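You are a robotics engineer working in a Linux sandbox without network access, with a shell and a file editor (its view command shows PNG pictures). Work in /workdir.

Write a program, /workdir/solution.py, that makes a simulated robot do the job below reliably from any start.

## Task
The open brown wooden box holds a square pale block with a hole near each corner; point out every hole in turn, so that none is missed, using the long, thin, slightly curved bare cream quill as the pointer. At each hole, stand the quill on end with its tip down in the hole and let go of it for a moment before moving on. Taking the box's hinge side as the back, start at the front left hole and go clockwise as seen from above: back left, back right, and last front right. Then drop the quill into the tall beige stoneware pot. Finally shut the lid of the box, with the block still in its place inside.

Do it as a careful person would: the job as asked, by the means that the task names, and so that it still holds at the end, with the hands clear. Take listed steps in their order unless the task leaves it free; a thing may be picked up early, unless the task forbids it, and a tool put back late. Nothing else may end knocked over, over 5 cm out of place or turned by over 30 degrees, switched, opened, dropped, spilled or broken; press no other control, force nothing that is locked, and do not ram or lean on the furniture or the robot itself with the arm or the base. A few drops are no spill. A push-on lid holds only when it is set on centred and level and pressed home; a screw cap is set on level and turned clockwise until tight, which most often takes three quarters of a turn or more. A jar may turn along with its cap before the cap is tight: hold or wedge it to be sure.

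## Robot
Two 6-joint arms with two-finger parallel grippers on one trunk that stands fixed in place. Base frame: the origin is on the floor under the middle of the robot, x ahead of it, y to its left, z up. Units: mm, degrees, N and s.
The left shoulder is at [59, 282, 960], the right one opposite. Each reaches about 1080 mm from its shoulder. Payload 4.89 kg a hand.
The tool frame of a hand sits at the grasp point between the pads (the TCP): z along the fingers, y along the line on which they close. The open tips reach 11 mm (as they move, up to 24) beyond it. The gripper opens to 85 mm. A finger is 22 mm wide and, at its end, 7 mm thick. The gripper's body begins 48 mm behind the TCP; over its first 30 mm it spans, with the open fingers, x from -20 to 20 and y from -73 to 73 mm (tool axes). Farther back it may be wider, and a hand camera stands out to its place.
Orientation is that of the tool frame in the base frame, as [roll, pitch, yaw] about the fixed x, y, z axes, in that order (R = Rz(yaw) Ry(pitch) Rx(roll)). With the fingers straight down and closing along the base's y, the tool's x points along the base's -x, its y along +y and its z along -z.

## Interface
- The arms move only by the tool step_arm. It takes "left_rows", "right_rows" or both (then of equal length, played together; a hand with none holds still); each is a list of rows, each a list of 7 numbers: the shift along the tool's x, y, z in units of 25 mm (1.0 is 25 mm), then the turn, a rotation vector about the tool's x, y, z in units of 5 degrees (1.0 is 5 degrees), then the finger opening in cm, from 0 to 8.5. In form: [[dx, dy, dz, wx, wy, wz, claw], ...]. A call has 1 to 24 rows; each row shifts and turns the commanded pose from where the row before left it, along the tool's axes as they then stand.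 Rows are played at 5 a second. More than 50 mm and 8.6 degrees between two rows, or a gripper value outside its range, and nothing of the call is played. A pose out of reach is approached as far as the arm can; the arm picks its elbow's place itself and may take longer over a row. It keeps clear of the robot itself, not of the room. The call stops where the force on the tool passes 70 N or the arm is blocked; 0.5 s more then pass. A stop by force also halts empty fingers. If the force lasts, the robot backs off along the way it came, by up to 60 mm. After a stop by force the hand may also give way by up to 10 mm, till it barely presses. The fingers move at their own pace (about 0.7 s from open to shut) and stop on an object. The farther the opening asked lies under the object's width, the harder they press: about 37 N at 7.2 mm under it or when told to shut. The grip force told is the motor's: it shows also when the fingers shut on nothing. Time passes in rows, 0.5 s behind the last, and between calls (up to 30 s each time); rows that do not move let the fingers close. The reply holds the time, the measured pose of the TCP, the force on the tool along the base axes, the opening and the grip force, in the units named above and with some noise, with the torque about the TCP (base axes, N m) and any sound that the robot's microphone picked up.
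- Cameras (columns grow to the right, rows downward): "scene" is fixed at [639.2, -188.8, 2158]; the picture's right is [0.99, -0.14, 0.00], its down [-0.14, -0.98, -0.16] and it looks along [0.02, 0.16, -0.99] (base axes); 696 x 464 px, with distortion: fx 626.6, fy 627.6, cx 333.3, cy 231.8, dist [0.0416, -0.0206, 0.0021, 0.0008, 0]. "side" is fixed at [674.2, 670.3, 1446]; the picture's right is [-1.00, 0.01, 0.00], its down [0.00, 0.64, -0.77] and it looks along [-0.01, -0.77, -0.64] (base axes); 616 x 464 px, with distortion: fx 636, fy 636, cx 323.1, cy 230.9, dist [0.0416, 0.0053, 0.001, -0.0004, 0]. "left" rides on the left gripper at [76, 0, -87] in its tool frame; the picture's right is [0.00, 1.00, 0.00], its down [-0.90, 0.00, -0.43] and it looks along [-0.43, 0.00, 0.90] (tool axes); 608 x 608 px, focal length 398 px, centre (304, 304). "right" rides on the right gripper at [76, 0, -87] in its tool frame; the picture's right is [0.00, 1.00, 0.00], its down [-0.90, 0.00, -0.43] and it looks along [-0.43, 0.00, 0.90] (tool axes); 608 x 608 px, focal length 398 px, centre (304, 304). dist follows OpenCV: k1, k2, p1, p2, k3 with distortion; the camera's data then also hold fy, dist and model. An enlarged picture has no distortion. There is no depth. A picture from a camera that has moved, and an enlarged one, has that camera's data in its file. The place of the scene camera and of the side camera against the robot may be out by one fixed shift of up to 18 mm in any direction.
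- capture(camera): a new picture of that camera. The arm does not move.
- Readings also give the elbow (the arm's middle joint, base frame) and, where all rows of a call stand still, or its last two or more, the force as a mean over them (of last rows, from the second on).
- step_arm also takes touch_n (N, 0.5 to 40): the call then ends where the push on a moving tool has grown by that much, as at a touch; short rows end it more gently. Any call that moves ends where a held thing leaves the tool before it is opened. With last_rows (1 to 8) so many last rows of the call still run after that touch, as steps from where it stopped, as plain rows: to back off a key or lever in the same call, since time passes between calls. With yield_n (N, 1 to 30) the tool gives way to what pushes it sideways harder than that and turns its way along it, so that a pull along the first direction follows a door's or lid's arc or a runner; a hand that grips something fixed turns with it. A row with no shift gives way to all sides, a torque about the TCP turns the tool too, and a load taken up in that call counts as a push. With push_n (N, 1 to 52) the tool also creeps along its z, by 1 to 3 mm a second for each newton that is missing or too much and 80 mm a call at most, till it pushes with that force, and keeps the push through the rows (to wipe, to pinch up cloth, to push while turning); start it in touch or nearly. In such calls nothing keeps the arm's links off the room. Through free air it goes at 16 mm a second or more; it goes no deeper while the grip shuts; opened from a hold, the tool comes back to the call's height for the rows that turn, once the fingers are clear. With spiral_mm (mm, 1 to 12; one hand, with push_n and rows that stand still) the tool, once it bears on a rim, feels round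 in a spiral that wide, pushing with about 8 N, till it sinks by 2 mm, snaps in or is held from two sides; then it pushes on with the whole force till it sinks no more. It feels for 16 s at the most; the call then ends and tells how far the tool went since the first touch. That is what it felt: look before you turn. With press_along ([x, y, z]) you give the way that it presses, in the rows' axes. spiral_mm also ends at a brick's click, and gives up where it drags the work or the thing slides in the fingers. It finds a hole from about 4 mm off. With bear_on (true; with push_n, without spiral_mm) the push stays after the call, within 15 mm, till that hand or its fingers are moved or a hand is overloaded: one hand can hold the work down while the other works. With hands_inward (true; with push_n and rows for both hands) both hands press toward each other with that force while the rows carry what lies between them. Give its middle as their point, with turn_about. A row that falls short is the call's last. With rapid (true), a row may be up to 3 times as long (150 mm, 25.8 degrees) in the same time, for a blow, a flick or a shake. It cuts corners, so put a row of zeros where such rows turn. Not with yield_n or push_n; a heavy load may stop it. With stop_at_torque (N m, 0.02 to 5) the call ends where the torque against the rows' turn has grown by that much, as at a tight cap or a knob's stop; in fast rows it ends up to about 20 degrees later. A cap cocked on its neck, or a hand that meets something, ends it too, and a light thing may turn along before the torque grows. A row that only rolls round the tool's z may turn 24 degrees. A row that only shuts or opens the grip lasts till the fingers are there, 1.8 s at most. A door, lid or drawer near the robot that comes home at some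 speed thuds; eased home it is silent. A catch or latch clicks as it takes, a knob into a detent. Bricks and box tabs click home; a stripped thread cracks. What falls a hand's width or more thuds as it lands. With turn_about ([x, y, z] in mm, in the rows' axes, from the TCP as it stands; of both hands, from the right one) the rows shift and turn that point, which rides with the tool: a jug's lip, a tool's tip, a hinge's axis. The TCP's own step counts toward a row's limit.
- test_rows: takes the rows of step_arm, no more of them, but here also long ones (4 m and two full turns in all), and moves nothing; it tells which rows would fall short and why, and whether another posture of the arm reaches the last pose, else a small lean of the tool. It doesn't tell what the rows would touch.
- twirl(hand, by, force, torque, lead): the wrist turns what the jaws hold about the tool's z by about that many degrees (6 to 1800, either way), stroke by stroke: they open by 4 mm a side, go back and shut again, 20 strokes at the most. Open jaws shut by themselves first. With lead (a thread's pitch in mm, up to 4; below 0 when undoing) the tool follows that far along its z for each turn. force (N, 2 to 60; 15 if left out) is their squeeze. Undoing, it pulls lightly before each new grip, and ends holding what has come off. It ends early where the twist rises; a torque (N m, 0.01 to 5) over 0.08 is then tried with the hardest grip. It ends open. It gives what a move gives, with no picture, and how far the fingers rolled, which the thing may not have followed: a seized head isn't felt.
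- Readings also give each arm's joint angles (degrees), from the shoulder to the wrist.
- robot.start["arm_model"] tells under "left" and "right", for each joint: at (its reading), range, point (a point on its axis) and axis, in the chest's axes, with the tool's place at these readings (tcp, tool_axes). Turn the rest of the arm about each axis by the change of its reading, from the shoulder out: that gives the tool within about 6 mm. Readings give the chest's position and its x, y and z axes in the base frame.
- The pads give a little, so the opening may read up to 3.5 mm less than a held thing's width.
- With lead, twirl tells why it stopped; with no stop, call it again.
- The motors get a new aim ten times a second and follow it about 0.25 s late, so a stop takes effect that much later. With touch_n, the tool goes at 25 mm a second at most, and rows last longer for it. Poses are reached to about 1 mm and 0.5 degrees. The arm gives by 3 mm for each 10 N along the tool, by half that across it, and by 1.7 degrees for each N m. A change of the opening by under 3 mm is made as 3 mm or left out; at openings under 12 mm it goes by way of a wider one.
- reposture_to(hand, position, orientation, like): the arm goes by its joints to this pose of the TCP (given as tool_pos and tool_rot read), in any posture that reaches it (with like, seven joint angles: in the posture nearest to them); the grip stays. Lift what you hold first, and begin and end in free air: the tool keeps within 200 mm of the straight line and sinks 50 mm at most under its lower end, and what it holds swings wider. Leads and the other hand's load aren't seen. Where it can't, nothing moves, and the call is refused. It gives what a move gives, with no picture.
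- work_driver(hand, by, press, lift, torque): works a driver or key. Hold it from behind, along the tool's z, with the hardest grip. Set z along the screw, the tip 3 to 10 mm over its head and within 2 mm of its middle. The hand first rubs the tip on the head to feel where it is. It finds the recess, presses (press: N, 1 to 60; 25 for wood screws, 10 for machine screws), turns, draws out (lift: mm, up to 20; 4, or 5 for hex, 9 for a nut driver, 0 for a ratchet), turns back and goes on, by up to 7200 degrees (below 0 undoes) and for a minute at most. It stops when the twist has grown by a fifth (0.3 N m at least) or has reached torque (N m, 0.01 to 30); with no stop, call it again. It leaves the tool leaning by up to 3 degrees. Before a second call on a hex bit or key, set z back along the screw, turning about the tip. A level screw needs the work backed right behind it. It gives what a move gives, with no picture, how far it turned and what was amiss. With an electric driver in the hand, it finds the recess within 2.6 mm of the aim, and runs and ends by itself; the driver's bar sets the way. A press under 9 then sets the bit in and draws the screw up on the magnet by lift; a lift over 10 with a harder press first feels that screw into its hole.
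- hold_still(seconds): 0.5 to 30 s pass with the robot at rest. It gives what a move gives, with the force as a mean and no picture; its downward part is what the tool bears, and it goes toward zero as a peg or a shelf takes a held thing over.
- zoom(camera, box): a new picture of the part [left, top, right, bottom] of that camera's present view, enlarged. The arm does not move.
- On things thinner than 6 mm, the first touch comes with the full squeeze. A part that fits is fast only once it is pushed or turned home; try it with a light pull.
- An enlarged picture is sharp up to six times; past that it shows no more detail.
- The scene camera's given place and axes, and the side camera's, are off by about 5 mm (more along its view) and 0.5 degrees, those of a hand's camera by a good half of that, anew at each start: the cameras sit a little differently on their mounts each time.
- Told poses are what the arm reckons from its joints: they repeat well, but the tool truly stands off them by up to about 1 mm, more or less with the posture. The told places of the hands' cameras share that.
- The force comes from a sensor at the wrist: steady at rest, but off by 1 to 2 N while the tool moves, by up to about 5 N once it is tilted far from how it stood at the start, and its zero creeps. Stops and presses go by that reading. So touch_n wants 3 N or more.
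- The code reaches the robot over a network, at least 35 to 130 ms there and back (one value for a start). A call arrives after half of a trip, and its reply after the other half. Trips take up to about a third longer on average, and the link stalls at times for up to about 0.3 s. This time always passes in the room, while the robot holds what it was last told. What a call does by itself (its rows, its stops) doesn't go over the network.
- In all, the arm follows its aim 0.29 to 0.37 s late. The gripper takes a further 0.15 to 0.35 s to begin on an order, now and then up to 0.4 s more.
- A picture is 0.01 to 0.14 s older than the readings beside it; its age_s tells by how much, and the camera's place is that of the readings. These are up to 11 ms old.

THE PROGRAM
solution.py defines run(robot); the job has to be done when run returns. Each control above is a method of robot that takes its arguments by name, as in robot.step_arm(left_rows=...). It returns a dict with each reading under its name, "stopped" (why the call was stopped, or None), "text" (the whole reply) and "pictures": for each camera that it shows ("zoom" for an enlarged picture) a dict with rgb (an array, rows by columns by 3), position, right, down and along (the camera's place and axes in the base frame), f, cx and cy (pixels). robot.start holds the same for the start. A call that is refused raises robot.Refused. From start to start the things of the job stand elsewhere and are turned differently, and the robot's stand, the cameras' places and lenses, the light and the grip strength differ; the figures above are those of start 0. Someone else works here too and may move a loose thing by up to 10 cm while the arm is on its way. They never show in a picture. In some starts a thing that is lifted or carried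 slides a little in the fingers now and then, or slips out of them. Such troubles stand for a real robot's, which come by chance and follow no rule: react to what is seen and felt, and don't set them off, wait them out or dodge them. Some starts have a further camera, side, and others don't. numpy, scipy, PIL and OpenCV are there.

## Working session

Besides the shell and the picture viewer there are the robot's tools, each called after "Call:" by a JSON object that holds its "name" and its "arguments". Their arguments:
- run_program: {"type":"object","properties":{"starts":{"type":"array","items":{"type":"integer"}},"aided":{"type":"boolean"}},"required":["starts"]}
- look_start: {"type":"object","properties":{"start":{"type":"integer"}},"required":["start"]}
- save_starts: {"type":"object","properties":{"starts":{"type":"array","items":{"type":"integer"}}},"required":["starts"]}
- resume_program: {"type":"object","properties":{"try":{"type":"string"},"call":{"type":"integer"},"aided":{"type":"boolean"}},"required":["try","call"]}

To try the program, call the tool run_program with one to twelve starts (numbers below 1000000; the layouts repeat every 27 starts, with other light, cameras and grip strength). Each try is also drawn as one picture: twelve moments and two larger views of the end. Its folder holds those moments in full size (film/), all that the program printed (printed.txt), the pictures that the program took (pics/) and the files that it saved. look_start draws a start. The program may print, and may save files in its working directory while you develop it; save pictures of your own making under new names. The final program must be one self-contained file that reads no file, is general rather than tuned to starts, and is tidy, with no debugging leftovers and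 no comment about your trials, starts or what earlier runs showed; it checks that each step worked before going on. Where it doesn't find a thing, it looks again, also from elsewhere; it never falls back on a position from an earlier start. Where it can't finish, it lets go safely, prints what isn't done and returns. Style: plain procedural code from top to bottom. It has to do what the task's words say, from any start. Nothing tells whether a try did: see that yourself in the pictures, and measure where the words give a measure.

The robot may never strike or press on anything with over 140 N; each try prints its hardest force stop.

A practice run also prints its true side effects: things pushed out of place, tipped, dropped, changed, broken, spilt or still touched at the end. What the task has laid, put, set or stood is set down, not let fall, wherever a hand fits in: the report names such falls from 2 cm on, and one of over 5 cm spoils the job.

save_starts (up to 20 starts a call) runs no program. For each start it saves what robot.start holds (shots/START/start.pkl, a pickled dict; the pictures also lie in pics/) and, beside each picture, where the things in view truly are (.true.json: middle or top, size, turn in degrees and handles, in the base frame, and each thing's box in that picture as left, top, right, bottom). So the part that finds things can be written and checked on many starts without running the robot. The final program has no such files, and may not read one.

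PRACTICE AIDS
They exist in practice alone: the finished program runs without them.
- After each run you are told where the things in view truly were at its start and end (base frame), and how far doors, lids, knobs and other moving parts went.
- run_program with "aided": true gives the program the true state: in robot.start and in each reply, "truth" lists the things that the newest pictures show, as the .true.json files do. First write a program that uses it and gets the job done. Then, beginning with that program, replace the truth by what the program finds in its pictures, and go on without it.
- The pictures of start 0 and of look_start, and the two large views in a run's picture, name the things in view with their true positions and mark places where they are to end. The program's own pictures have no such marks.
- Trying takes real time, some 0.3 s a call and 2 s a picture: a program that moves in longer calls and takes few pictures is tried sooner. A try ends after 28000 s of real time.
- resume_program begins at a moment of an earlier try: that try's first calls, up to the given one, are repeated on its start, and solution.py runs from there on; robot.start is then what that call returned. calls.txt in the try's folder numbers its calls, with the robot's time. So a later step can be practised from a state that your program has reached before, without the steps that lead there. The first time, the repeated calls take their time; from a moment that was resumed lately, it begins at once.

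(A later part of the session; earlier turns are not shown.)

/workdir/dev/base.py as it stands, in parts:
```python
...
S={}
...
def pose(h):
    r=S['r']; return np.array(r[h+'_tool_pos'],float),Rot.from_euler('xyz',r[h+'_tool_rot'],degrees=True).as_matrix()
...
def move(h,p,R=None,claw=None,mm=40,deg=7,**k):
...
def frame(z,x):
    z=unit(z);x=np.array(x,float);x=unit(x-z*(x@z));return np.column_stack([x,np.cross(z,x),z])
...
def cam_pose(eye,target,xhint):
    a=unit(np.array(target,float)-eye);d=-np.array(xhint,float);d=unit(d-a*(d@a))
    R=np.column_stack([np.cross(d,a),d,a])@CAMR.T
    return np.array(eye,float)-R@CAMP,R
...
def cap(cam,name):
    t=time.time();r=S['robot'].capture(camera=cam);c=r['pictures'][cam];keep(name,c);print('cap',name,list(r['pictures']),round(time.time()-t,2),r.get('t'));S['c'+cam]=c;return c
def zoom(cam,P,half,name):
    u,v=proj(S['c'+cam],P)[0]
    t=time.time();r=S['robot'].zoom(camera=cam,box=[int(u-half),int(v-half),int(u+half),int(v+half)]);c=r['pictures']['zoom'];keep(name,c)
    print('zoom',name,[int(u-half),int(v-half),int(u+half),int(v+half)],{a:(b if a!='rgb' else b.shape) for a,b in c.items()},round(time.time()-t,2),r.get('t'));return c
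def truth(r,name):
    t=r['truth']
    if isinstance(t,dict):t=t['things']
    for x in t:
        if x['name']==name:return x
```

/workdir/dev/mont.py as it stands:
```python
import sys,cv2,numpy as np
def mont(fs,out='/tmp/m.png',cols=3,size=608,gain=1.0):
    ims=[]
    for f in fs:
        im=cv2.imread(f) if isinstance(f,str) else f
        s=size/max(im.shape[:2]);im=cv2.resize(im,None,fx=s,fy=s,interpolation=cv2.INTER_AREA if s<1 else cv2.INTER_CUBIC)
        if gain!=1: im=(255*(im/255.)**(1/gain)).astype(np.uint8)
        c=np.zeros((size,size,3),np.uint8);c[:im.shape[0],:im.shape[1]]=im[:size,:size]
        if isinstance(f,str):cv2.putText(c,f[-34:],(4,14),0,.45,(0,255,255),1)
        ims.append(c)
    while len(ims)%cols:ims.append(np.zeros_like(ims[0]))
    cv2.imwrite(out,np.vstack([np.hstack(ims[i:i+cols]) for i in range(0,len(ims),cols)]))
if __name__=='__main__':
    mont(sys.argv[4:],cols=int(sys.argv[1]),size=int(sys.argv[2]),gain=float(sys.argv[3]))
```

View /workdir/runs/003_start0/film.png

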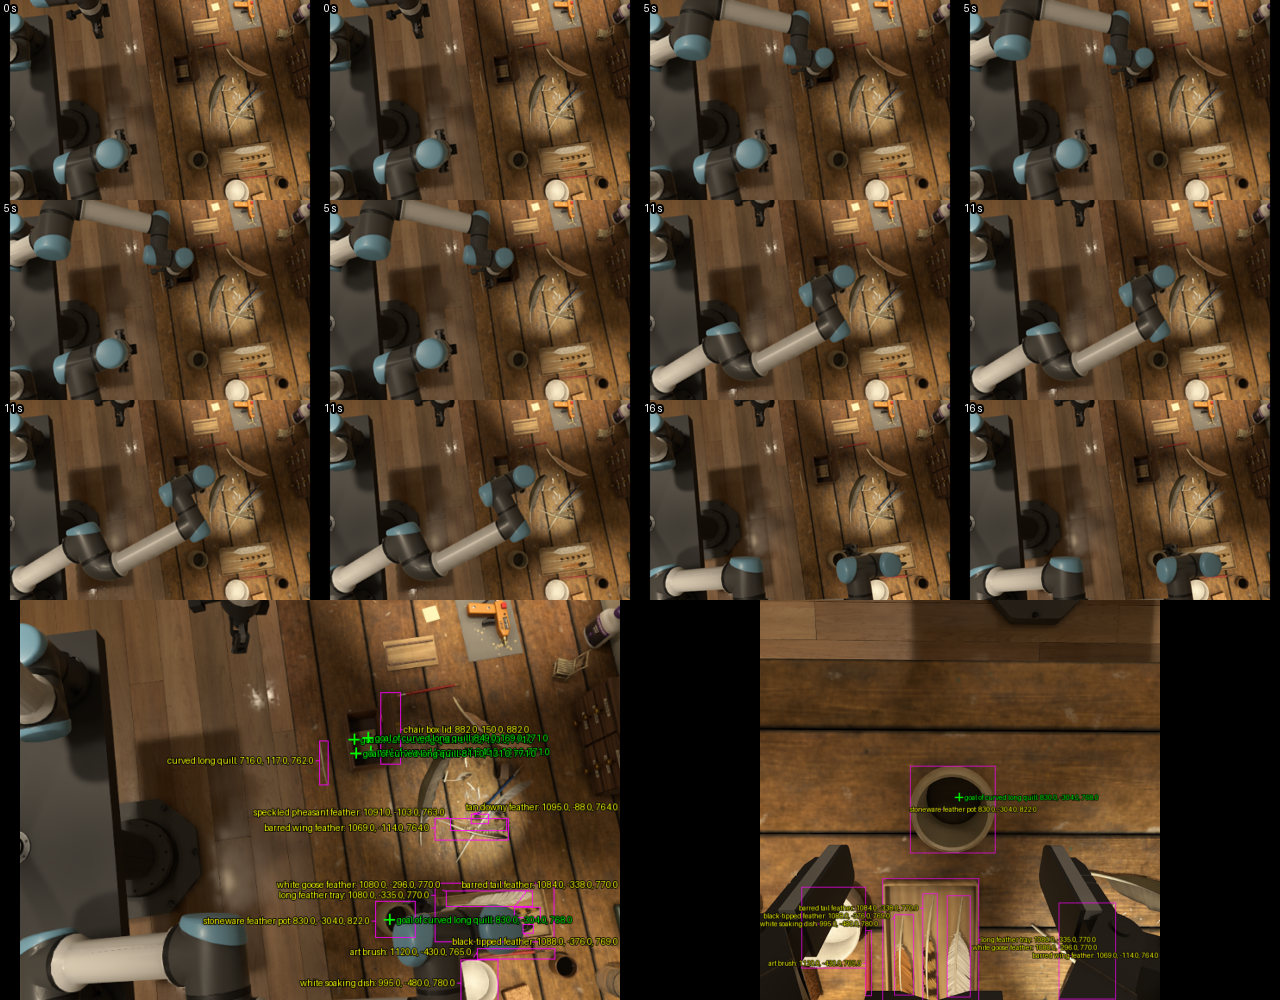

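```bash
cd /workdir; cat >> dev/base.py <<'E'
def arm_setup(start):
    S['arm']={}
    for h in('left','right'):
        m=start['arm_model'][h];P=np.array(m['point']);A=np.array(m['axis']);tcp=np.array(m['tcp']);s=A[0][2]
        e2=A[1];chest=np.array(start['chest position'])
        wc=P[5]+A[5]*((tcp-P[5])@A[5])
        flat=lambda v:np.linalg.norm(v-e2*(v@e2))
        S['arm'][h]=dict(s=np.sign(s),base=P[0]+chest,d=(wc-P[0])@e2,l1=flat(P[3]-P[1]),l2=flat(P[4]-P[3]),l3=flat(wc-P[4]),l4=np.linalg.norm(tcp-wc),lim=np.array(m['range'])[[0,1,3,4,5,6]])
UP=np.array([0,0,1.])
def fk(h,q):
    a=S['arm'][h];q=np.radians(q);s=a['s'];psi=s*q[0]
    e1=np.array([np.cos(psi),np.sin(psi),0]);e2=np.cross(UP,e1)
    d=lambda t:np.sin(t)*e1+np.cos(t)*UP
    el=a['base']+a['l1']*d(q[1]);w1=el+a['l2']*d(q[1]+q[2]);phi=q[1]+q[2]-q[3]
    w=d(phi+np.pi/2);wc=w1+a['l3']*w+a['d']*e2;t=-s*(q[4]-np.pi/2)
    z=np.sin(t)*e2-np.cos(t)*d(phi);r=s*q[5];x=-w*np.cos(r)-np.cross(z,w)*np.sin(r)
    return wc+a['l4']*z,np.column_stack([x,np.cross(z,x),z])
def ik(h,p,R):
    a=S['arm'][h];s=a['s'];z=R[:,2];wc=p-a['l4']*z-a['base'];r=np.hypot(*wc[:2])
    if r<abs(a['d'])+50:return None
    psi=np.arctan2(wc[1],wc[0])-np.arcsin(a['d']/r);e1=np.array([np.cos(psi),np.sin(psi),0]);e2=np.cross(UP,e1)
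    t=np.arcsin(np.clip(z@e2,-1,1));phi=np.arctan2(-z@e1,-z[2]);w=np.cos(phi)*e1-np.sin(phi)*UP
    w1=wc-a['l3']*w;u,v=w1@e1,w1[2];c=(u*u+v*v-a['l1']**2-a['l2']**2)/(2*a['l1']*a['l2'])
    if abs(c)>1:return None
    q3=np.arccos(c);q2=np.arctan2(u,v)-np.arctan2(a['l2']*np.sin(q3),a['l1']+a['l2']*c)
    roll=np.arctan2(-np.cross(z,w)@R[:,0],-w@R[:,0])
    return np.degrees([s*psi,q2,q3,q2+q3-phi,np.pi/2-s*t,s*roll])
def joints(h): return np.array(S['r'][h+'_joint angles'])[[0,1,3,4,5,6]]
def play(h,path,claw=None,still=0,**k):
    if claw is not None:S[h+'claw']=claw
    claw=S.get(h+'claw',85);p0,R0=pose(h);rows=[]
    for p,R in path:
        rows.append([*map(float,R0.T@(p-p0)/25),*map(float,Rot.from_matrix(R0.T@R).as_rotvec(degrees=True)/5),claw/10]);p0,R0=p,R
    rows+=[[0]*6+[claw/10]]*still
    for i in range(0,len(rows),24):
        S['r']=S['robot'].step_arm(**{h+'_rows':rows[i:i+24]},**k)
        if S['r']['stopped']:break
    p1,R1=pose(h)
    print('play',h,p0,'err',p1-p0,np.round(np.degrees(Rot.from_matrix(R0.T@R1).magnitude()),2),'stop',S['r']['stopped'],'F',S['r'][h+'_force'],'w',S['r'][h+'_gripper_width'],S['r'][h+'_grasp_force'],'q',joints(h),'t',S['r']['t'],[l for l in S['r']['text'].split('\n') if not l.startswith(('left_','right_','chest','t:')) and 'allow a turn' not in l])
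    return S['r']
def jmove(h,p,R,claw=None,still=1):
    q0=joints(h);q1=ik(h,p,R);assert q1 is not None,(h,p)
    n=2
    while True:
        path=[fk(h,q0+(q1-q0)*t) for t in np.linspace(0,1,n)]
        if all(np.linalg.norm(a[0]-b[0])<35 and Rot.from_matrix(a[1].T@b[1]).magnitude()<np.radians(7) for a,b in zip(path,path[1:])):break
        n+=1
    return play(h,path[1:],claw,still)
def grip(h,w,n=4): return play(h,[],w,n)
def ray(c,uv):
    uv=np.atleast_2d(uv);d=c['along']+((uv[:,0]-c['cx'])/c['f'])[:,None]*c['right']+((uv[:,1]-c['cy'])/c['f'])[:,None]*c['down'];return d/np.linalg.norm(d,axis=1)[:,None]
def onz(c,uv,z):
    d=ray(c,uv);return c['position']+d*((z-c['position'][2])/d[:,2])[:,None]
def tool(az,th,roll=0):
    return (Rot.from_euler('z',az,degrees=True)*Rot.from_euler('y',180-th,degrees=True)*Rot.from_euler('z',roll,degrees=True)).as_matrix()
E
cat > /tmp/t.py <<'E'
import sys;sys.path.insert(0,'/workdir/dev')
from base import *
for s in range(5):
    d=pickle.load(open(f'/workdir/shots/{s}/start.pkl','rb'));S['r']=d;arm_setup(d)
    if s==0:print(S['arm'])
    for h in('left','right'):
        p,R=pose(h);p2,R2=fk(h,joints(h));print(h,p-p2,np.degrees(Rot.from_matrix(R.T@R2).magnitude()),ik(h,p,R)-joints(h))
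print(fk('right',[20,68.1,2.4,66.4,82.2,-43.8])[0],np.array([840.19,61.55,979.81])+[-41.89,-34.85,23.69])
print(tool(0,0),tool(0,45))
for b in ([780,150],[880,150],[880,250]):
  b=np.array([*b,783.])
  for eye in ([-70,-190,240],[-60,-150,200]):
    for xh in ([-1,0,0],[0,-1,0],[0,1,0],[1,0,0],[1,1,0],[1,-1,0]):
        p,R=cam_pose(b+eye,b+[0,0,30],xh);print(b,eye,xh,p,ik('right',p,R))
E
python3 /tmp/t.py
```

```text
{'left': {'s': np.float64(-1.0), 'base': array([ 60. , 419.9, 960. ]), 'd': np.float64(-134.00173000000004), 'l1': np.float64(424.9926061752765), 'l2': np.float64(391.925872320747), 'l3': np.float64(100.08570318422039), 'l4': np.float64(242.01002537702576), 'lim': array([[-170.,  170.],
       [ -95.,  112.],
       [   2.,  164.],
       [ -66.,  273.],
       [-170.,  170.],
       [-175.,  175.]])}, 'right': {'s': np.float64(1.0), 'base': array([  60. , -420.1,  960. ]), 'd': np.float64(134.03754000000004), 'l1': np.float64(425.0070074605086), 'l2': np.float64(392.05301700351316), 'l3': np.float64(100.0071811223924), 'l4': np.float64(242.0602456991732), 'lim': array([[-170.,  170.],
       [ -95.,  112.],
       [   2.,  164.],
       [ -66.,  273.],
       [-170.,  170.],
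       [-175.,  175.]])}}
left [-0.05 -0.04 -0.63] 0.10000000000002093 [ 0.    0.05  0.03 -0.03 -0.    0.  ]
right [-0.09 -0.42  0.02] 0.016387699659983004 [-0.05 -0.03  0.02 -0.02 -0.   -0.05]
left [-0.22  0.19  0.17] 1.5602364573585174e-14 [-0.03 -0.03  0.   -0.03  0.   -0.03]
right [-0.02  0.02 -0.06] 0.029000887339194484 [ 0.01  0.02 -0.01 -0.02  0.01  0.01]
left [-0.13 -0.29  0.32] 1.3892376417834955e-14 [ 0.03 -0.02 -0.03 -0.05 -0.    0.03]
right [-0.74 -0.15  0.26] 0.025932185517918867 [-0.01 -0.1   0.08 -0.02 -0.03 -0.01]
left [-0.01 -0.54  0.59] 0.09999999999999132 [ 0.06 -0.04 -0.02  0.04 -0.    0.06]
right [-0.3   0.5   0.02] 1.8791200207542513e-14 [ 0.06 -0.   -0.   -0.    0.    0.06]
left [-0.13  0.2   0.22] 0.09860375092643416 [-0.03 -0.08  0.06  0.08 -0.   -0.03]
right [ 0.18 -0.05  0.3 ] 1.0051092565848868e-14 [-0.01  0.02 -0.06 -0.04 -0.   -0.01]
[ 798.38   26.24 1003.05] [ 798.3   26.7 1003.5]
[[-1.  0.  0.]
 [ 0.  1.  0.]
 [-0.  0. -1.]] [[-0.71  0.    0.71]
 [ 0.    1.    0.  ]
 [-0.71  0.   -0.71]]
[780. 150. 783.] [-70, -190, 240] [-1, 0, 0] [766.81  27.48 948.41] [ 11.36  48.98  56.61 100.15  46.84   4.69]
[780. 150. 783.] [-70, -190, 240] [0, -1, 0] [730.31  56.01 962.06] [ 24.07  37.6   75.17 135.56  83.51 -67.08]
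[780. 150. 783.] [-70, -190, 240] [0, 1, 0] [743.09   8.94 923.73] [  6.35  47.46  88.6  166.84  26.46 103.63]
[780. 150. 783.] [-70, -190, 240] [1, 0, 0] [706.59  37.47 937.37] [  20.95   38.45  100.91  193.03   75.13 -135.77]
[780. 150. 783.] [-70, -190, 240] [1, 1, 0] [714.5   20.63 924.77] [  12.93   45.24  100.71  205.67   51.99 -175.68]
[780. 150. 783.] [-70, -190, 240] [1, -1, 0] [711.52  49.26 949.68] [  24.67   35.31   93.12  170.14   85.11 -105.21]
[780. 150. 783.] [-60, -150, 200] [-1, 0, 0] [778.45  65.92 908.29] [ 14.01  54.55  52.78 105.5   47.48   9.23]
[780. 150. 783.] [-60, -150, 200] [0, -1, 0] [741.87  95.02 921.04] [ 26.84  44.16  70.35 138.07  85.81 -64.73]
[780. 150. 783.] [-60, -150, 200] [0, 1, 0] [755.07  47.33 883.63] [  9.57  54.46  82.66 173.31  29.19 108.74]
[780. 150. 783.] [-60, -150, 200] [1, 0, 0] [718.49  76.42 896.39] [  24.38   45.79   94.86  195.06   78.96 -134.09]
[780. 150. 783.] [-60, -150, 200] [1, 1, 0] [726.63  59.07 883.94] [  16.48   52.27   94.39  207.87   55.73 -174.73]
[780. 150. 783.] [-60, -150, 200] [1, -1, 0] [723.45  88.37 908.67] [  27.75   42.51   87.5   172.07   88.32 -102.91]
[880. 150. 783.] [-70, -190, 240] [-1, 0, 0] [866.81  27.48 948.41] [10.09 72.04 11.43 76.85 46.97  2.97]
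[880. 150. 783.] [-70, -190, 240] [0, -1, 0] [830.31  56.01 962.06] [ 21.15  49.74  53.4  125.6   82.39 -69.8 ]
[880. 150. 783.] [-70, -190, 240] [0, 1, 0] [843.09   8.94 923.73] [  5.53  57.41  67.01 153.77  26.04 102.02]
[880. 150. 783.] [-70, -190, 240] [1, 0, 0] [806.59  37.47 937.37] [  17.89   46.65   84.09  183.88   72.67 -137.67]
[880. 150. 783.] [-70, -190, 240] [1, 1, 0] [814.5   20.63 924.77] [  11.01   53.02   82.65  194.61   50.34 -176.94]
[880. 150. 783.] [-70, -190, 240] [1, -1, 0] [811.52  49.26 949.68] [  21.32   44.67   75.79  161.91   82.89 -107.73]
[880. 150. 783.] [-60, -150, 200] [-1, 0, 0] [878.45  65.92 908.29] None
[880. 150. 783.] [-60, -150, 200] [0, -1, 0] [841.87  95.02 921.04] [ 23.73  56.55  46.96 126.83  84.57 -67.59]
[880. 150. 783.] [-60, -150, 200] [0, 1, 0] [855.07  47.33 883.63] [  8.36  64.39  60.   158.79  28.5  106.71]
[880. 150. 783.] [-60, -150, 200] [1, 0, 0] [818.49  76.42 896.39] [  21.     53.62   77.61  185.22   76.22 -136.12]
[880. 150. 783.] [-60, -150, 200] [1, 1, 0] [826.63  59.07 883.94] [  14.14   59.82   75.85  196.07   53.68 -176.13]
[880. 150. 783.] [-60, -150, 200] [1, -1, 0] [823.45  88.37 908.67] [  24.18   51.62   69.47  163.02   85.93 -105.57]
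[880. 250. 783.] [-70, -190, 240] [-1, 0, 0] [866.81 127.48 948.41] None
[880. 250. 783.] [-70, -190, 240] [0, -1, 0] [830.31 156.01 962.06] [ 27.47  60.85  32.44 116.4   84.84 -63.93]
[880. 250. 783.] [-70, -190, 240] [0, 1, 0] [843.09 108.94 923.73] [ 12.74  64.46  54.84 159.74  30.19 114.58]
[880. 250. 783.] [-70, -190, 240] [1, 0, 0] [806.59 137.47 937.37] [  25.57   52.95   71.42  178.67   78.86 -132.98]
[880. 250. 783.] [-70, -190, 240] [1, 1, 0] [814.5  120.63 924.77] [  19.06   58.27   71.51  191.63   57.35 -172.01]
[880. 250. 783.] [-70, -190, 240] [1, -1, 0] [811.52 149.26 949.68] [  28.35   52.33   61.24  155.46   87.57 -102.46]
[880. 250. 783.] [-60, -150, 200] [-1, 0, 0] [878.45 165.92 908.29] None
[880. 250. 783.] [-60, -150, 200] [0, -1, 0] [841.87 195.02 921.04] [ 29.7   71.53  17.39 112.64  86.95 -62.1 ]
[880. 250. 783.] [-60, -150, 200] [0, 1, 0] [855.07 147.33 883.63] [ 15.31  72.31  44.89 160.73  32.88 117.3 ]
[880. 250. 783.] [-60, -150, 200] [1, 0, 0] [818.49 176.42 896.39] [  28.19   60.49   63.03  178.31   82.07 -131.86]
[880. 250. 783.] [-60, -150, 200] [1, 1, 0] [826.63 159.07 883.94] [  21.76   65.61   62.93  191.29   60.39 -171.8 ]
[880. 250. 783.] [-60, -150, 200] [1, -1, 0] [823.45 188.37 908.67] [  30.75   60.15   52.4   154.64   90.33 -100.69]
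```

```bash
cd /workdir; cat dev/base.py - > solution.py <<'E'
def run(robot):
    S['robot']=robot;S['r']=robot.start;arm_setup(robot.start)
    tq=truth(robot.start,'curved long quill');q=np.array(tq['centre']);b=np.array(truth(robot.start,'first jig hole')['top'])+[19,-19,12]
    for i,(eye,xh,aim) in enumerate([([-60,10,260],[-1,0,0],[30,0,0]),([-40,170,230],[0,1,0],[0,0,0]),([-50,60,180],[-1,1,0],[40,-50,0]),([-150,0,170],[-1,0,0],[50,0,80])]):
        p,R=cam_pose(b+eye,b+aim,xh);jmove('left',p,R,still=2)
        r=robot.capture(camera='left');print([t['name'] for t in r['truth']])
        cap('left',f'lc{i}');zoom('left',b,70,f'lz{i}')
    jmove('left',np.array([600,350,1000.]),tool(0,0))
    for i,(eye,xh,aim) in enumerate([([-60,-50,260],[-1,-1,0],[30,30,0]),([-50,-100,200],[-.3,-1,0],[40,50,0]),([-70,-200,260],[0,-1,0],[0,0,30])]):
        p,R=cam_pose(b+eye,b+aim,xh);jmove('right',p,R,still=2)
        cap('right',f'rc{i}');zoom('right',b,70,f'rz{i}')
    thin=np.array([np.cos(np.radians(tq['yaw'])),np.sin(np.radians(tq['yaw'])),0]);tip=-thin
    al=np.radians(10);R=frame(tip*np.sin(al)-UP*np.cos(al),tip)
    g=np.array([716.8,72.2,762])+[0,5,0]
    p=g-R[:,2]*22
    jmove('left',p+[0,0,130],R,claw=25);cap('left','p0')
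    move('left',p+[0,0,12]);cap('left','p1')
    move('left',p+[0,0,-6],mm=1,touch_n=3);cap('left','p2');zoom('right',g,50,'p2r')
    r=robot.hold_still(seconds=.5);print(r['text'])
    p,R=pose('left');move('left',p+[0,0,1.5]);
    grip('left',0);cap('left','p3')
    p,R=pose('left');move('left',p+[0,0,30],mm=10);cap('left','p4');print(robot.capture(camera='left')['truth'])
    move('left',p+[0,0,170]);
    h=b+[-19,19,0];R=tool(-15,80);p=h+[0,0,55+98]-R[:,2]*22
    jmove('left',p,R,still=2);cap('left','h0');cap('right','h0r');zoom('right',h+[0,0,60],100,'h0rz');print(robot.capture(camera='left')['truth'])
    cap('side','h0s');cap('scene','h0c')
    for d in ([.3,0,0],[0,.3,0],[0,0,.3],[1,0,0],[0,-1,0],[0,0,0],[0,0,0]):
        p,R=pose('left');play('left',[(p+d,R)],still=1)
    p,R=pose('left');move('left',p+[0,0,-45],mm=10);cap('left','h1');cap('right','h1r');zoom('right',h+[0,0,40],80,'h1rz')
E
```

```text
(no output)
```

Call:
{"name": "run_program", "arguments": {"starts": [0], "aided": true}}

```text
start 0: the program crashed; ended at 18 s after 17 calls; force stops 0; side effects: none; picture: runs/004_start0/film.png
truly, at the start (base frame, mm): curved long quill middle [716.0, 117.0, 762.0], turned -86.0 degrees; first jig hole top [811.0, 169.0, 771.0], turned -90.0 degrees; third jig hole top [849.0, 169.0, 771.0], turned -90.0 degrees; fourth jig hole top [849.0, 131.0, 771.0], turned -90.0 degrees; second jig hole top [811.0, 131.0, 771.0], turned -90.0 degrees; stoneware feather pot middle [830.0, -304.0, 822.0], turned -6.0 degrees; chair box lid middle [882.0, 150.0, 882.0], turned to 92.1 degrees (shut 0.0, open 105.0)
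truly, at the end (base frame, mm): curved long quill middle [716.0, 117.0, 762.0], turned -86.0 degrees; first jig hole top [811.0, 169.0, 771.0], turned -90.0 degrees; third jig hole top [849.0, 169.0, 771.0], turned -90.0 degrees; fourth jig hole top [849.0, 131.0, 771.0], turned -90.0 degrees; second jig hole top [811.0, 131.0, 771.0], turned -90.0 degrees; stoneware feather pot middle [830.0, -304.0, 822.0], turned -6.0 degrees; chair box lid middle [893.0, 150.0, 880.0], turned to 105.0 degrees (shut 0.0, open 105.0); wooden chair box middle [830.0, 150.0, 795.0], turned -90.0 degrees; four-hole leg jig middle [830.0, 150.0, 774.0], turned -90.0 degrees
truly, parts that move: chair box lid turns from 0 (shut) to 105 (open) degrees: 92.1 at the start, 92.1 to 105 on the way, 105 at the end
 0.17]), 'down': array([-0.1 , -0.81,  0.58]), 'along': array([ 0.14, -0.59, -0.8 ]), 'f': 1730.4, 'cx': 317.0, 'cy': 304.0, 'age_s': 0.096, 'rgb': (608, 608, 3)} 0.69 None
play left [841.99 140.42 894.73] err [ 0.01 -0.42 -0.73] 0.21 stop None F [-0.5, 1.5, -0.1] w 85.2 0.1 q [  7.1  47.2  62.3 116.8  78.9 -36.9] t 11.1 []
['curved long quill', 'first jig hole', 'third jig hole', 'fourth jig hole', 'second jig hole', 'stoneware feather pot', 'chair box lid', 'wooden chair box', 'four-hole leg jig', 'dark grey feather', 'thick quill rail', 'pencil', 'small spotted feather', 'pointed clear quill tube', 'thin clear quill tube', 'plywood gluing jig']
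cap lc2 ['left'] 0.65 None
zoom lz2 [247, 128, 387, 268] {'position': array([780.9, 209.7, 962.3]), 'right': array([ 0.71,  0.7 , -0.08]), 'down': array([ 0.59, -0.53,  0.61]), 'along': array([ 0.39, -0.48, -0.79]), 'f': 1730.4, 'cx': 247.5, 'cy': 764.3, 'age_s': 0.087, 'rgb': (608, 608, 3)} 0.74 None
play left [794.21 150.   935.62] err [-0.11  0.2   0.38] 0.22 stop None F [-1.9, 1.6, 0.2] w 85.2 0.1 q [ 12.9  35.2  94.7 169.5  98.2   9.8] t 14.3 []
['curved long quill', 'first jig hole', 'third jig hole', 'fourth jig hole', 'second jig hole', 'stoneware feather pot', 'chair box lid', 'wooden chair box', 'four-hole leg jig', 'dark grey feather', 'pencil', 'thick quill rail', 'small spotted feather', 'pointed clear quill tube', 'plywood gluing jig', 'thin clear quill tube']
cap lc3 ['left'] 0.7 None
zoom lz3 [235, 52, 375, 192] {'position': array([680.4, 149.9, 952.6]), 'right': array([ 0.,  1., -0.]), 'down': array([0.41, 0.  , 0.91]), 'along': array([ 0.91, -0.  , -0.41]), 'f': 1730.4, 'cx': 299.7, 'cy': 1094.4, 'age_s': 0.074, 'rgb': (608, 608, 3)} 0.66 None
play left [ 600.  350. 1000.] err [-1.1 -0.8  1.2] 0.14 stop None F [-0.1, 0.5, 0.0] w 85.2 0.0 q [ -6.8   8.2 102.4 110.4  90.   -6.7] t 17.5 []
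Traceback (most recent call last):
  File "solution.py", line 119, in run
    p,R=cam_pose(b+eye,b+aim,xh);jmove('right',p,R,still=2)
                                 ~~~~~^^^^^^^^^^^^^^^^^^^^^
  File "solution.py", line 96, in jmove
    q0=joints(h);q1=ik(h,p,R);assert q1 is not None,(h,p)
                                     ^^^^^^^^^^^^^^
AssertionError: ('right', array([824.61, 151.23, 955.03]))
```

```bash
cd /workdir; python3 - <<'E'
s=open('solution.py').read()
s=s.replace("([-50,60,180],[-1,1,0],[40,-50,0]),([-150,0,170],[-1,0,0],[50,0,80])","([-60,80,260],[-1,1,0],[40,-50,0]),([-190,0,200],[-1,0,0],[50,0,80])")
s=s.replace("([-60,-50,260],[-1,-1,0],[30,30,0]),([-50,-100,200],[-.3,-1,0],[40,50,0])","([-60,-70,260],[0,-1,0],[30,60,0]),([-70,-130,230],[-.7,-1,0],[40,50,0])")
s=s.replace("    jmove('left',np.array([600,350,1000.]),tool(0,0))\n","""    jmove('left',np.array([600,150,1000.]),tool(0,0))
    p,R=cam_pose(np.array([600,-250,1100.]),[600,150,1100],[0,0,1]);print(ik('right',p,R));
    p,R=cam_pose(np.array([600,-250,1100.]),[600,150,1100],[0,0,-1]);print(ik('right',p,R));
    cap('side','g0');zoom('side',[600,150,1100],200,'g0z')
    jmove('left',np.array([600,150,1000.]),tool(90,0));zoom('side',[600,150,1100],200,'g1z')
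    grip('left',30);zoom('side',[600,150,1100],200,'g2z');grip('left',0);zoom('side',[600,150,1100],200,'g3z')
    jmove('left',np.array([600,350,1000.]),tool(0,0),claw=85)
""")
s=s.replace("zoom('side',[600,150,1100],200","zoom('side',[600,150,1060],150")
open('solution.py','w').write(s)
E
```

```text
(no output)
```

Call:
{"name": "run_program", "arguments": {"starts": [0], "aided": true}}

```text
start 0: the program ran to its end; ended at 97 s after 74 calls; force stops 1, the hardest at 95 N; side effects: none; picture: runs/005_start0/film.png
truly, at the start (base frame, mm): curved long quill middle [716.0, 117.0, 762.0], turned -86.0 degrees; first jig hole top [811.0, 169.0, 771.0], turned -90.0 degrees; third jig hole top [849.0, 169.0, 771.0], turned -90.0 degrees; fourth jig hole top [849.0, 131.0, 771.0], turned -90.0 degrees; second jig hole top [811.0, 131.0, 771.0], turned -90.0 degrees; stoneware feather pot middle [830.0, -304.0, 822.0], turned -6.0 degrees; chair box lid middle [882.0, 150.0, 882.0], turned to 92.1 degrees (shut 0.0, open 105.0)
truly, at the end (base frame, mm): curved long quill middle [716.0, 117.0, 762.0], turned -86.0 degrees; first jig hole top [811.0, 169.0, 771.0], turned -90.0 degrees; third jig hole top [849.0, 169.0, 771.0], turned -90.0 degrees; fourth jig hole top [849.0, 131.0, 771.0], turned -90.0 degrees; second jig hole top [811.0, 131.0, 771.0], turned -90.0 degrees; stoneware feather pot middle [830.0, -304.0, 822.0], turned -6.0 degrees; chair box lid middle [882.0, 150.0, 882.0], turned to 92.1 degrees (shut 0.0, open 105.0); wooden chair box middle [830.0, 150.0, 795.0], turned -90.0 degrees; four-hole leg jig middle [830.0, 150.0, 774.0], turned -90.0 degrees; dark grey feather middle [982.0, -10.0,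 763.0], turned 65.0 degrees; thick quill rail middle [1031.0, 35.0, 762.0], turned -112.0 degrees; pencil middle [1025.0, 275.0, 764.0], turned 3.0 degrees; small spotted feather middle [1060.0, 24.0, 763.0], turned 6.0 degrees; pointed clear quill tube middle [1090.0, 68.0, 762.0], turned -92.0 degrees; thin clear quill tube middle [1092.0, -1.0, 761.0], turned -54.0 degrees; barred wing feather middle [1069.0, -114.0, 764.0], turned -21.0 degrees
truly, parts that move: chair box lid turns from 0 (shut) to 105 (open) degrees: 92.1 at the start, 92.1 to 92.1 on the way, 92.1 at the end
.0, 764.0], 'size': [172.0, 8.0, 8.0], 'yaw': 3.0, 'tilt': 0, 'foot_top_z': [760.0, 768.0]}, {'name': 'small spotted feather', 'centre': [1060.0, 24.0, 763.0], 'size': [86.0, 23.0, 5.0], 'yaw': 6.0, 'tilt': 0, 'foot_top_z': [760.0, 765.0]}, {'name': 'pointed clear quill tube', 'centre': [1090.0, 68.0, 762.0], 'size': [31.0, 4.0, 4.0], 'yaw': -92.0, 'tilt': 0, 'foot_top_z': [760.0, 764.0]}, {'name': 'thin clear quill tube', 'centre': [1092.0, -1.0, 761.0], 'size': [30.0, 4.0, 2.0], 'yaw': -54.0, 'tilt': 0, 'foot_top_z': [760.0, 762.0]}, {'name': 'barred wing feather', 'centre': [1069.0, -114.0, 764.0], 'size': [192.0, 21.0, 8.0], 'yaw': -21.0, 'tilt': 0, 'foot_top_z': [760.0, 768.0]}]
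cap h0s ['side'] 0.8 None
cap h0c ['scene'] 0.93 None
play left [748.1 116.9 974. ] err [-0.1  0.1  0. ] 0.1 stop None F [-3.8, 7.1, 2.7] w 0.0 29.5 q [ 16.   37.3  65.4 103.8  97.5 -51.7] t 89.6 ['stops so far: 1, the hardest at 95 N']
play left [748.  117.3 974. ] err [ 0.  -0.3 -0.1] 0.0 stop None F [-3.9, 6.9, 2.6] w 0.0 29.7 q [ 16.   37.3  65.4 103.9  97.5 -51.7] t 90.7 ['stops so far: 1, the hardest at 95 N']
play left [748.  117.  974.2] err [ 0.   0.  -0.3] 0.0 stop None F [-4.0, 6.7, 2.6] w 0.0 30.1 q [ 16.   37.3  65.4 103.9  97.5 -51.7] t 91.7 ['stops so far: 1, the hardest at 95 N']
play left [749.  117.  973.9] err [-0.5  0.6  0.1] 0.14 stop None F [-4.3, 6.2, 2.4] w 0.0 29.8 q [ 15.9  37.4  65.3 103.8  97.7 -51.8] t 92.8 ['stops so far: 1, the hardest at 95 N']
play left [748.5 116.6 974. ] err [ 0.6  0.1 -0.1] 0.22 stop None F [-4.6, 7.0, 2.2] w 0.0 29.5 q [ 16.   37.4  65.3 103.9  97.5 -51.8] t 93.9 ['stops so far: 1, the hardest at 95 N']
play left [749.1 116.7 973.9] err [0. 0. 0.] 0.0 stop None F [-4.8, 6.7, 2.3] w 0.0 29.9 q [ 16.   37.4  65.3 103.9  97.5 -51.8] t 94.9 ['stops so far: 1, the hardest at 95 N']
play left [749.1 116.7 973.9] err [0. 0. 0.] 0.0 stop None F [-4.6, 6.9, 2.1] w 0.0 29.9 q [ 16.   37.4  65.3 103.9  97.5 -51.8] t 96.0 ['stops so far: 1, the hardest at 95 N']
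move left [749.1 116.7 928.9] err [ 0.  0. 45.] 0.0 stop None F [-4.7, 6.8, 2.2] w 0.0 q [16.0, 37.4, 0.0, 65.3, 103.9, 97.5, -51.8] t 96.9 [] 0.81
cap h1 ['left'] 0.69 None
cap h1r ['right'] 0.74 None
zoom h1rz [252, 203, 412, 363] {'position': array([ 765.8,  -60.5, 1077.8]), 'right': array([-0.97,  0.01, -0.26]), 'down': array([-0.17,  0.71,  0.68]), 'along': array([ 0.19,  0.7 , -0.69]), 'f': 1514.1, 'cx': 197.6, 'cy': 383.8, 'age_s': 0.096, 'rgb': (608, 608, 3)} 0.64 None
```

```bash
cd /workdir/runs/005_start0; grep -v -e '^cap' -e '^zoom' -e '^\[' printed.txt | cut -c1-600; python3 ../../dev/mont.py 4 480 1.4 g0z.png g1z.png g2z.png g3z.png p0.png p1.png p2.png p2r.png p3.png p4.png h0s.png h0c.png
```

```text
play left [835.69 156.35 948.04] err [-0.49 -0.75  0.06] 0.2 stop None F [-0.5, 0.5, 0.1] w 85.2 0.0 q [ 8.4 53.2 39.2 86.2 86.7  8.2] t 4.1 []
play left [802.28 229.42 942.36] err [0.42 0.28 0.44] 0.44 stop None F [-0.5, 0.5, -0.4] w 85.2 0.1 q [  1.1  34.9  77.3 122.4  80.  -89.2] t 8.3 []
play left [825.75 165.27 965.24] err [0.45 0.53 0.26] 0.27 stop None F [-0.5, 1.2, -0.1] w 85.2 0.1 q [  6.4  43.7  56.  102.   82.3 -38.2] t 11.1 []
play left [753.4  150.   960.97] err [-0.9  -0.6  -0.07] 0.52 stop None F [-2.0, 1.4, -0.3] w 85.2 0.1 q [ 13.8  28.7  99.  164.4  98.6  11.3] t 14.3 []
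play left [ 600.  150. 1000.] err [ 0.6  0.7 -0. ] 0.33 stop None F [-0.1, 0.6, -0.3] w 85.2 0.0 q [ 13.6  15.9  93.  109.3  89.9  13.8] t 16.9 []
play left [ 600.  150. 1000.] err [ 0.1 -0.3 -0. ] 0.33 stop None F [-0.5, 0.5, -0.1] w 85.2 0.1 q [ 13.7  16.1  92.7 108.7  89.9 103.4] t 20.6 []
play left [ 600.1  149.7 1000. ] err [0.  0.1 0. ] 0.0 stop None F [-0.5, 0.8, -0.4] w 30.4 0.0 q [ 13.7  16.1  92.7 108.7  89.9 103.4] t 22.8 []
play left [ 600.1  149.8 1000. ] err [0. 0. 0.] 0.0 stop None F [-0.5, 0.7, 0.1] w 0.0 26.2 q [ 13.7  16.1  92.7 108.7  89.9 103.4] t 24.9 []
play left [ 600.  350. 1000.] err [-0.8 -0.2  0.7] 0.22 stop None F [-0.3, 0.3, -0.5] w 84.8 0.0 q [ -6.8   8.1 102.6 110.8  90.   -7. ] t 28.5 []
play right [798.58 155.58 960.44] err [-0.28  0.52  0.76] 0.23 stop None F [0.8, 0.0, 0.2] w 85.2 0.1 q [ 32.4  63.   25.5 104.5 100.3 -58.9] t 32.8 []
play right [813.33 102.25 951.88] err [0.87 0.15 0.02] 0.36 stop None F [0.5, 0.7, 0.4] w 85.2 0.1 q [ 23.3  57.1  37.4 107.7  78.5 -30.1] t 35.5 []
play right [779.13  45.01 980.13] err [-0.53 -0.61 -0.03] 0.11 stop None F [0.6, 0.8, 0.0] w 85.2 0.2 q [ 21.9  41.9  64.  126.8  83.  -68.8] t 38.0 []
play left [717.07  73.39 913.67] err [-1.57 46.81 19.13] 12.32 stop None F [0.7, 7.7, 3.5] w 24.8 0.0 q [ 15.8  36.5  71.8 105.2  95.9 -58.1] t 41.3 ['left hand out of reach, approached as far as the arm can: row 12 (row 12: the arm would meet the other arm; short by 21.0 mm and 5.0 degrees)']
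move left [717.07  73.39 795.67] err [ -1.57  46.81 137.33] 0.1 stop None F [0.3, 7.8, 3.5] w 24.8 q [15.8, 36.5, 0.0, 71.8, 105.3, 95.8, -58.1] t 42.3 [] 0.68
move left [717.07  73.39 777.67] err [ -1.37  46.61 154.93] 0.1 stop None F [0.5, 7.9, 3.6] w 24.8 q [15.8, 36.5, 0.0, 71.9, 105.4, 95.8, -58.2] t 79.7 [] 4.15
t: 81.0
left_tool_pos: [715.7, 120.0, 932.6]
left_tool_rot: [179.5, -6.4, 105.9]
left_force: [0.4, 7.8, 3.8]
left_mean force: [0.48, 7.93, 3.8]
left_moment: [-1.5, 0.04, 0.14]
left_gripper_width: 24.8
left_grasp_force: 0.0
left_joint angles: [15.8, 36.5, 0.0, 71.9, 105.4, 95.8, -58.2]
left_elbow: [300.9, 343.9, 1302.0]
right_tool_pos: [779.5, 42.2, 978.4]
right_tool_rot: [-162.1, 14.7, -85.3]
right_force: [0.1, -6.2, -3.5]
right_mean force: [0.0, -6.3, -3.65]
right_moment: [0.67, -0.19, 0.38]
right_gripper_width: 85.2
right_grasp_force: 0.1
right_joint angles: [21.3, 41.6, 0.0, 65.3, 128.4, 81.7, -69.4]
right_elbow: [320.0, -310.9, 1278.0]
chest position: [-0.0, -0.1, 960.0]
chest axes: [[1.0, 0.0, 0.0], [0.0, 1.0, 0.0], [0.0, 0.0, 1.0]]
move left [715.7 120.  934.1] err [-0.6  0.1 -1.2] 0.14 stop None F [0.9, 8.0, 3.5] w 24.8 q [15.8, 36.5, 0.0, 71.8, 105.2, 95.8, -58.1] t 81.8 [] 1.34
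play left [715.1 120.1 932.9] err [ 0.  -0.2  0.2] 0.22 stop None F [0.6, 7.1, 2.7] w 0.0 29.0 q [ 15.8  36.5  71.7 105.   95.6 -58.1] t 83.9 []
move left [715.1 119.9 963.1] err [-2.4 -0.9 -6.3] 2.06 stop None F [-1.8, 7.1, -9.5] w 0.0 q [16.5, 36.0, 0.0, 69.0, 101.0, 97.4, -57.2] t 85.3 [] 1.33
move left [ 715.1  119.9 1103.1] err [ -6.8   7.  -98.9] 7.01 stop stopped in row 4 (right hand): the force on the tool passed its limit at 95 N (the readings are from after the stop) (hand on the other arm); the commanded pose is now the measured one F [-0.3, 0.7, -0.4] w 0.0 q [17.7, 37.5, 0.0, 58.8, 86.7, 101.9, -55.8] t 86.8 [] 1.78
play left [790.07 174.61 939.82] err [-42.27 -57.71  34.18] 95.48 stop None F [-3.6, 5.4, 2.8] w 0.0 29.8 q [ 15.9  37.3  65.5 103.9  97.5 -51.9] t 87.9 ['left hand out of reach, approached as far as the arm can: row 2 (row 2: the arm would meet the other arm; short by 10.0 mm and 2.0 degrees)', 'stops so far: 1, the hardest at 95 N']
play left [748.1 116.9 974. ] err [-0.1  0.1  0. ] 0.1 stop None F [-3.8, 7.1, 2.7] w 0.0 29.5 q [ 16.   37.3  65.4 103.8  97.5 -51.7] t 89.6 ['stops so far: 1, the hardest at 95 N']
play left [748.  117.3 974. ] err [ 0.  -0.3 -0.1] 0.0 stop None F [-3.9, 6.9, 2.6] w 0.0 29.7 q [ 16.   37.3  65.4 103.9  97.5 -51.7] t 90.7 ['stops so far: 1, the hardest at 95 N']
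play left [748.  117.  974.2] err [ 0.   0.  -0.3] 0.0 stop None F [-4.0, 6.7, 2.6] w 0.0 30.1 q [ 16.   37.3  65.4 103.9  97.5 -51.7] t 91.7 ['stops so far: 1, the hardest at 95 N']
play left [749.  117.  973.9] err [-0.5  0.6  0.1] 0.14 stop None F [-4.3, 6.2, 2.4] w 0.0 29.8 q [ 15.9  37.4  65.3 103.8  97.7 -51.8] t 92.8 ['stops so far: 1, the hardest at 95 N']
play left [748.5 116.6 974. ] err [ 0.6  0.1 -0.1] 0.22 stop None F [-4.6, 7.0, 2.2] w 0.0 29.5 q [ 16.   37.4  65.3 103.9  97.5 -51.8] t 93.9 ['stops so far: 1, the hardest at 95 N']
play left [749.1 116.7 973.9] err [0. 0. 0.] 0.0 stop None F [-4.8, 6.7, 2.3] w 0.0 29.9 q [ 16.   37.4  65.3 103.9  97.5 -51.8] t 94.9 ['stops so far: 1, the hardest at 95 N']
play left [749.1 116.7 973.9] err [0. 0. 0.] 0.0 stop None F [-4.6, 6.9, 2.1] w 0.0 29.9 q [ 16.   37.4  65.3 103.9  97.5 -51.8] t 96.0 ['stops so far: 1, the hardest at 95 N']
move left [749.1 116.7 928.9] err [ 0.  0. 45.] 0.0 stop None F [-4.7, 6.8, 2.2] w 0.0 q [16.0, 37.4, 0.0, 65.3, 103.9, 97.5, -51.8] t 96.9 [] 0.81
```

View /tmp/m.png

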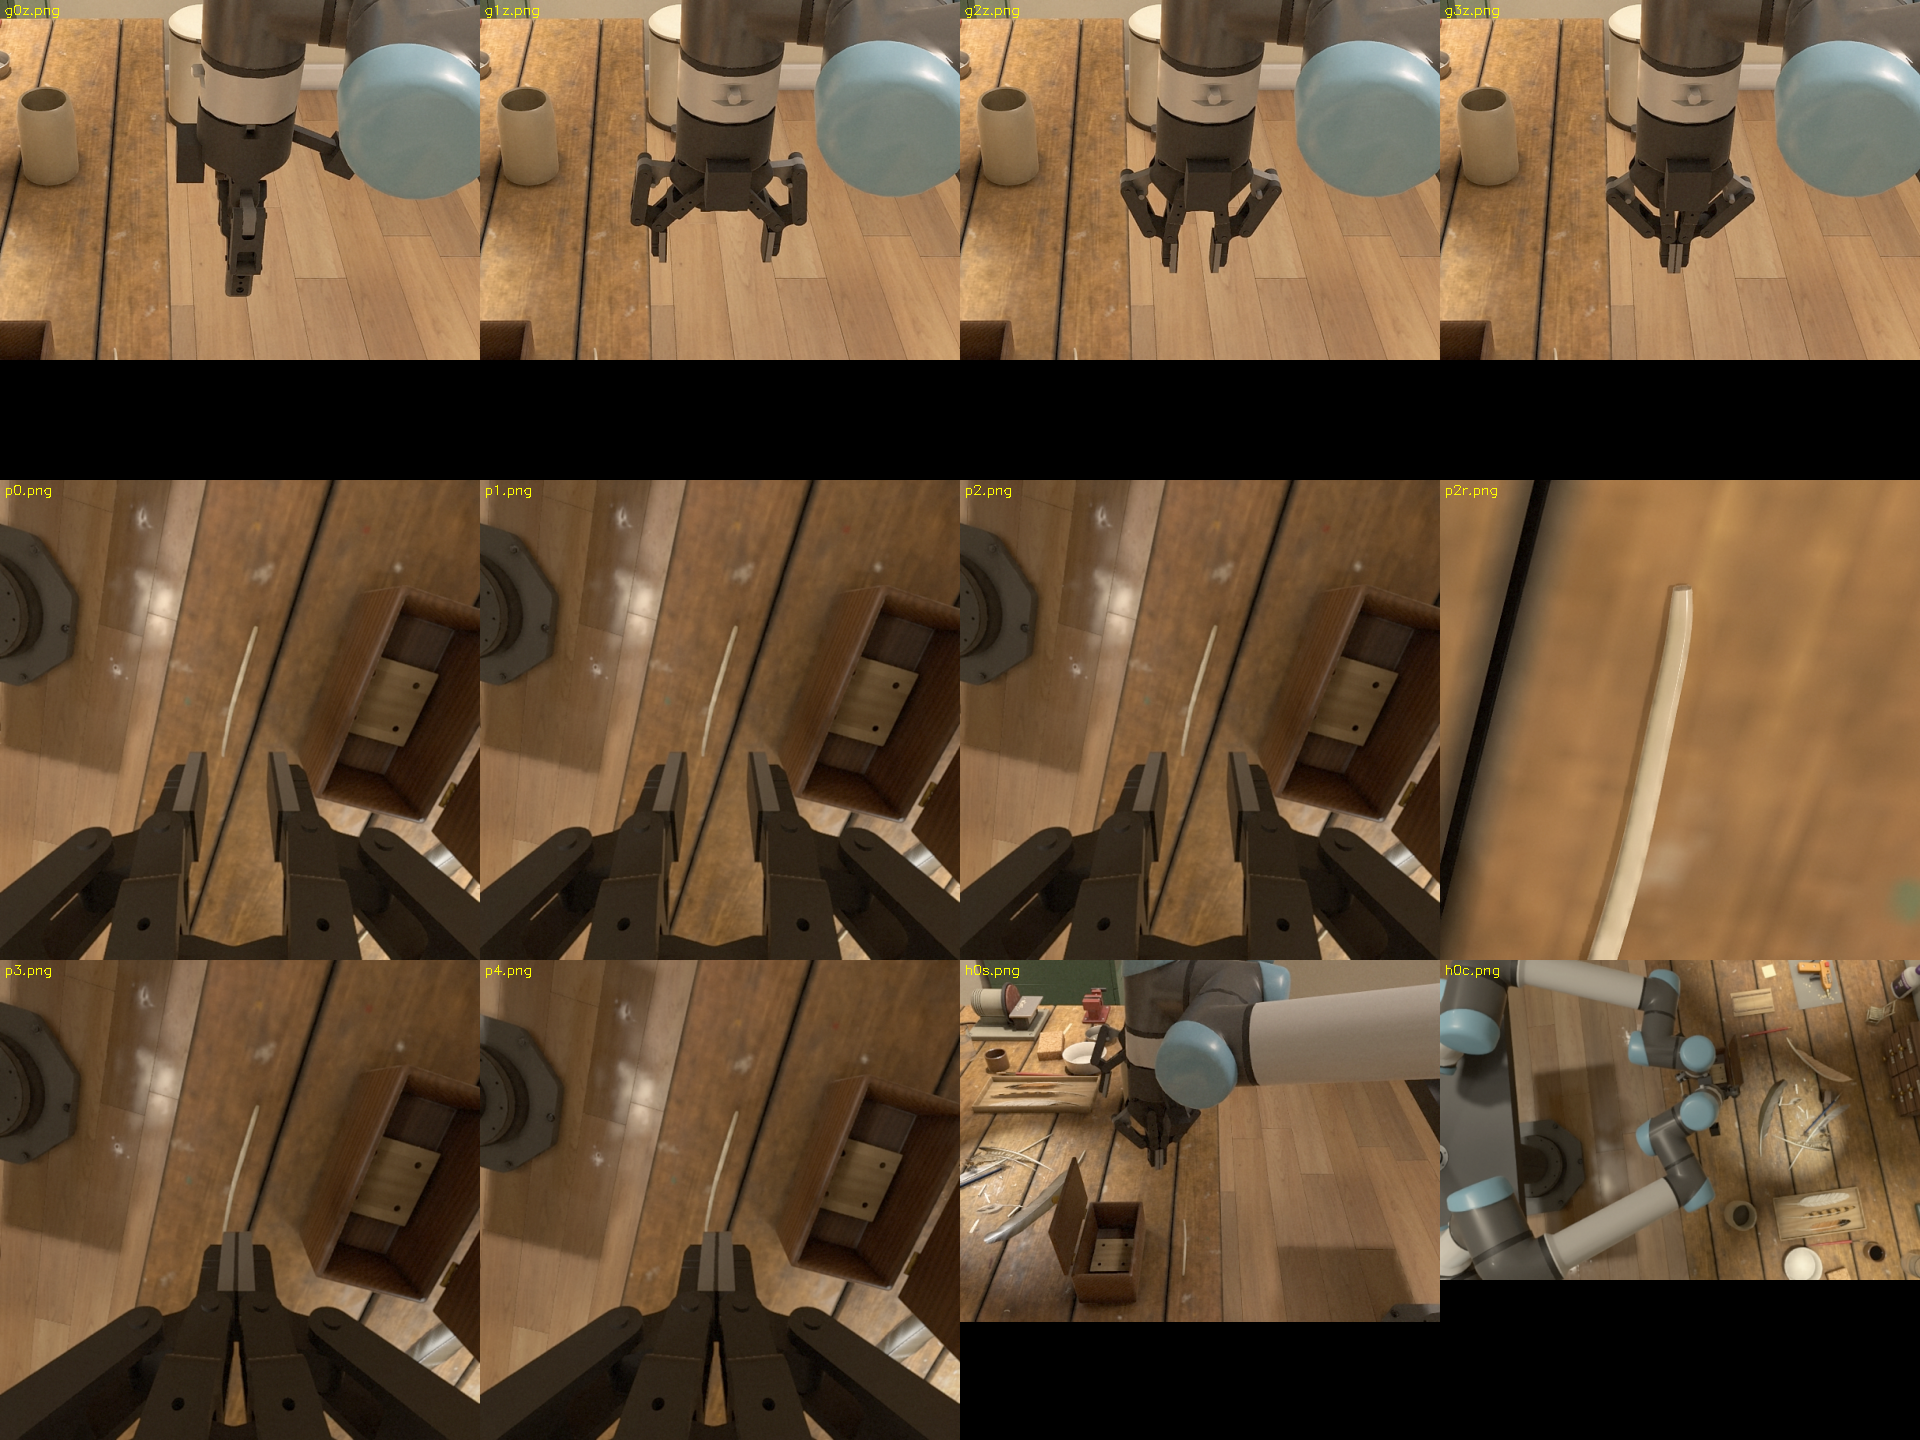

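```bash
cd /workdir/runs/005_start0; python3 ../../dev/mont.py 4 480 1.4 lz0.png lz1.png lz2.png lz3.png rz0.png rz1.png rz2.png rc2.png
```

```text
(no output)
```

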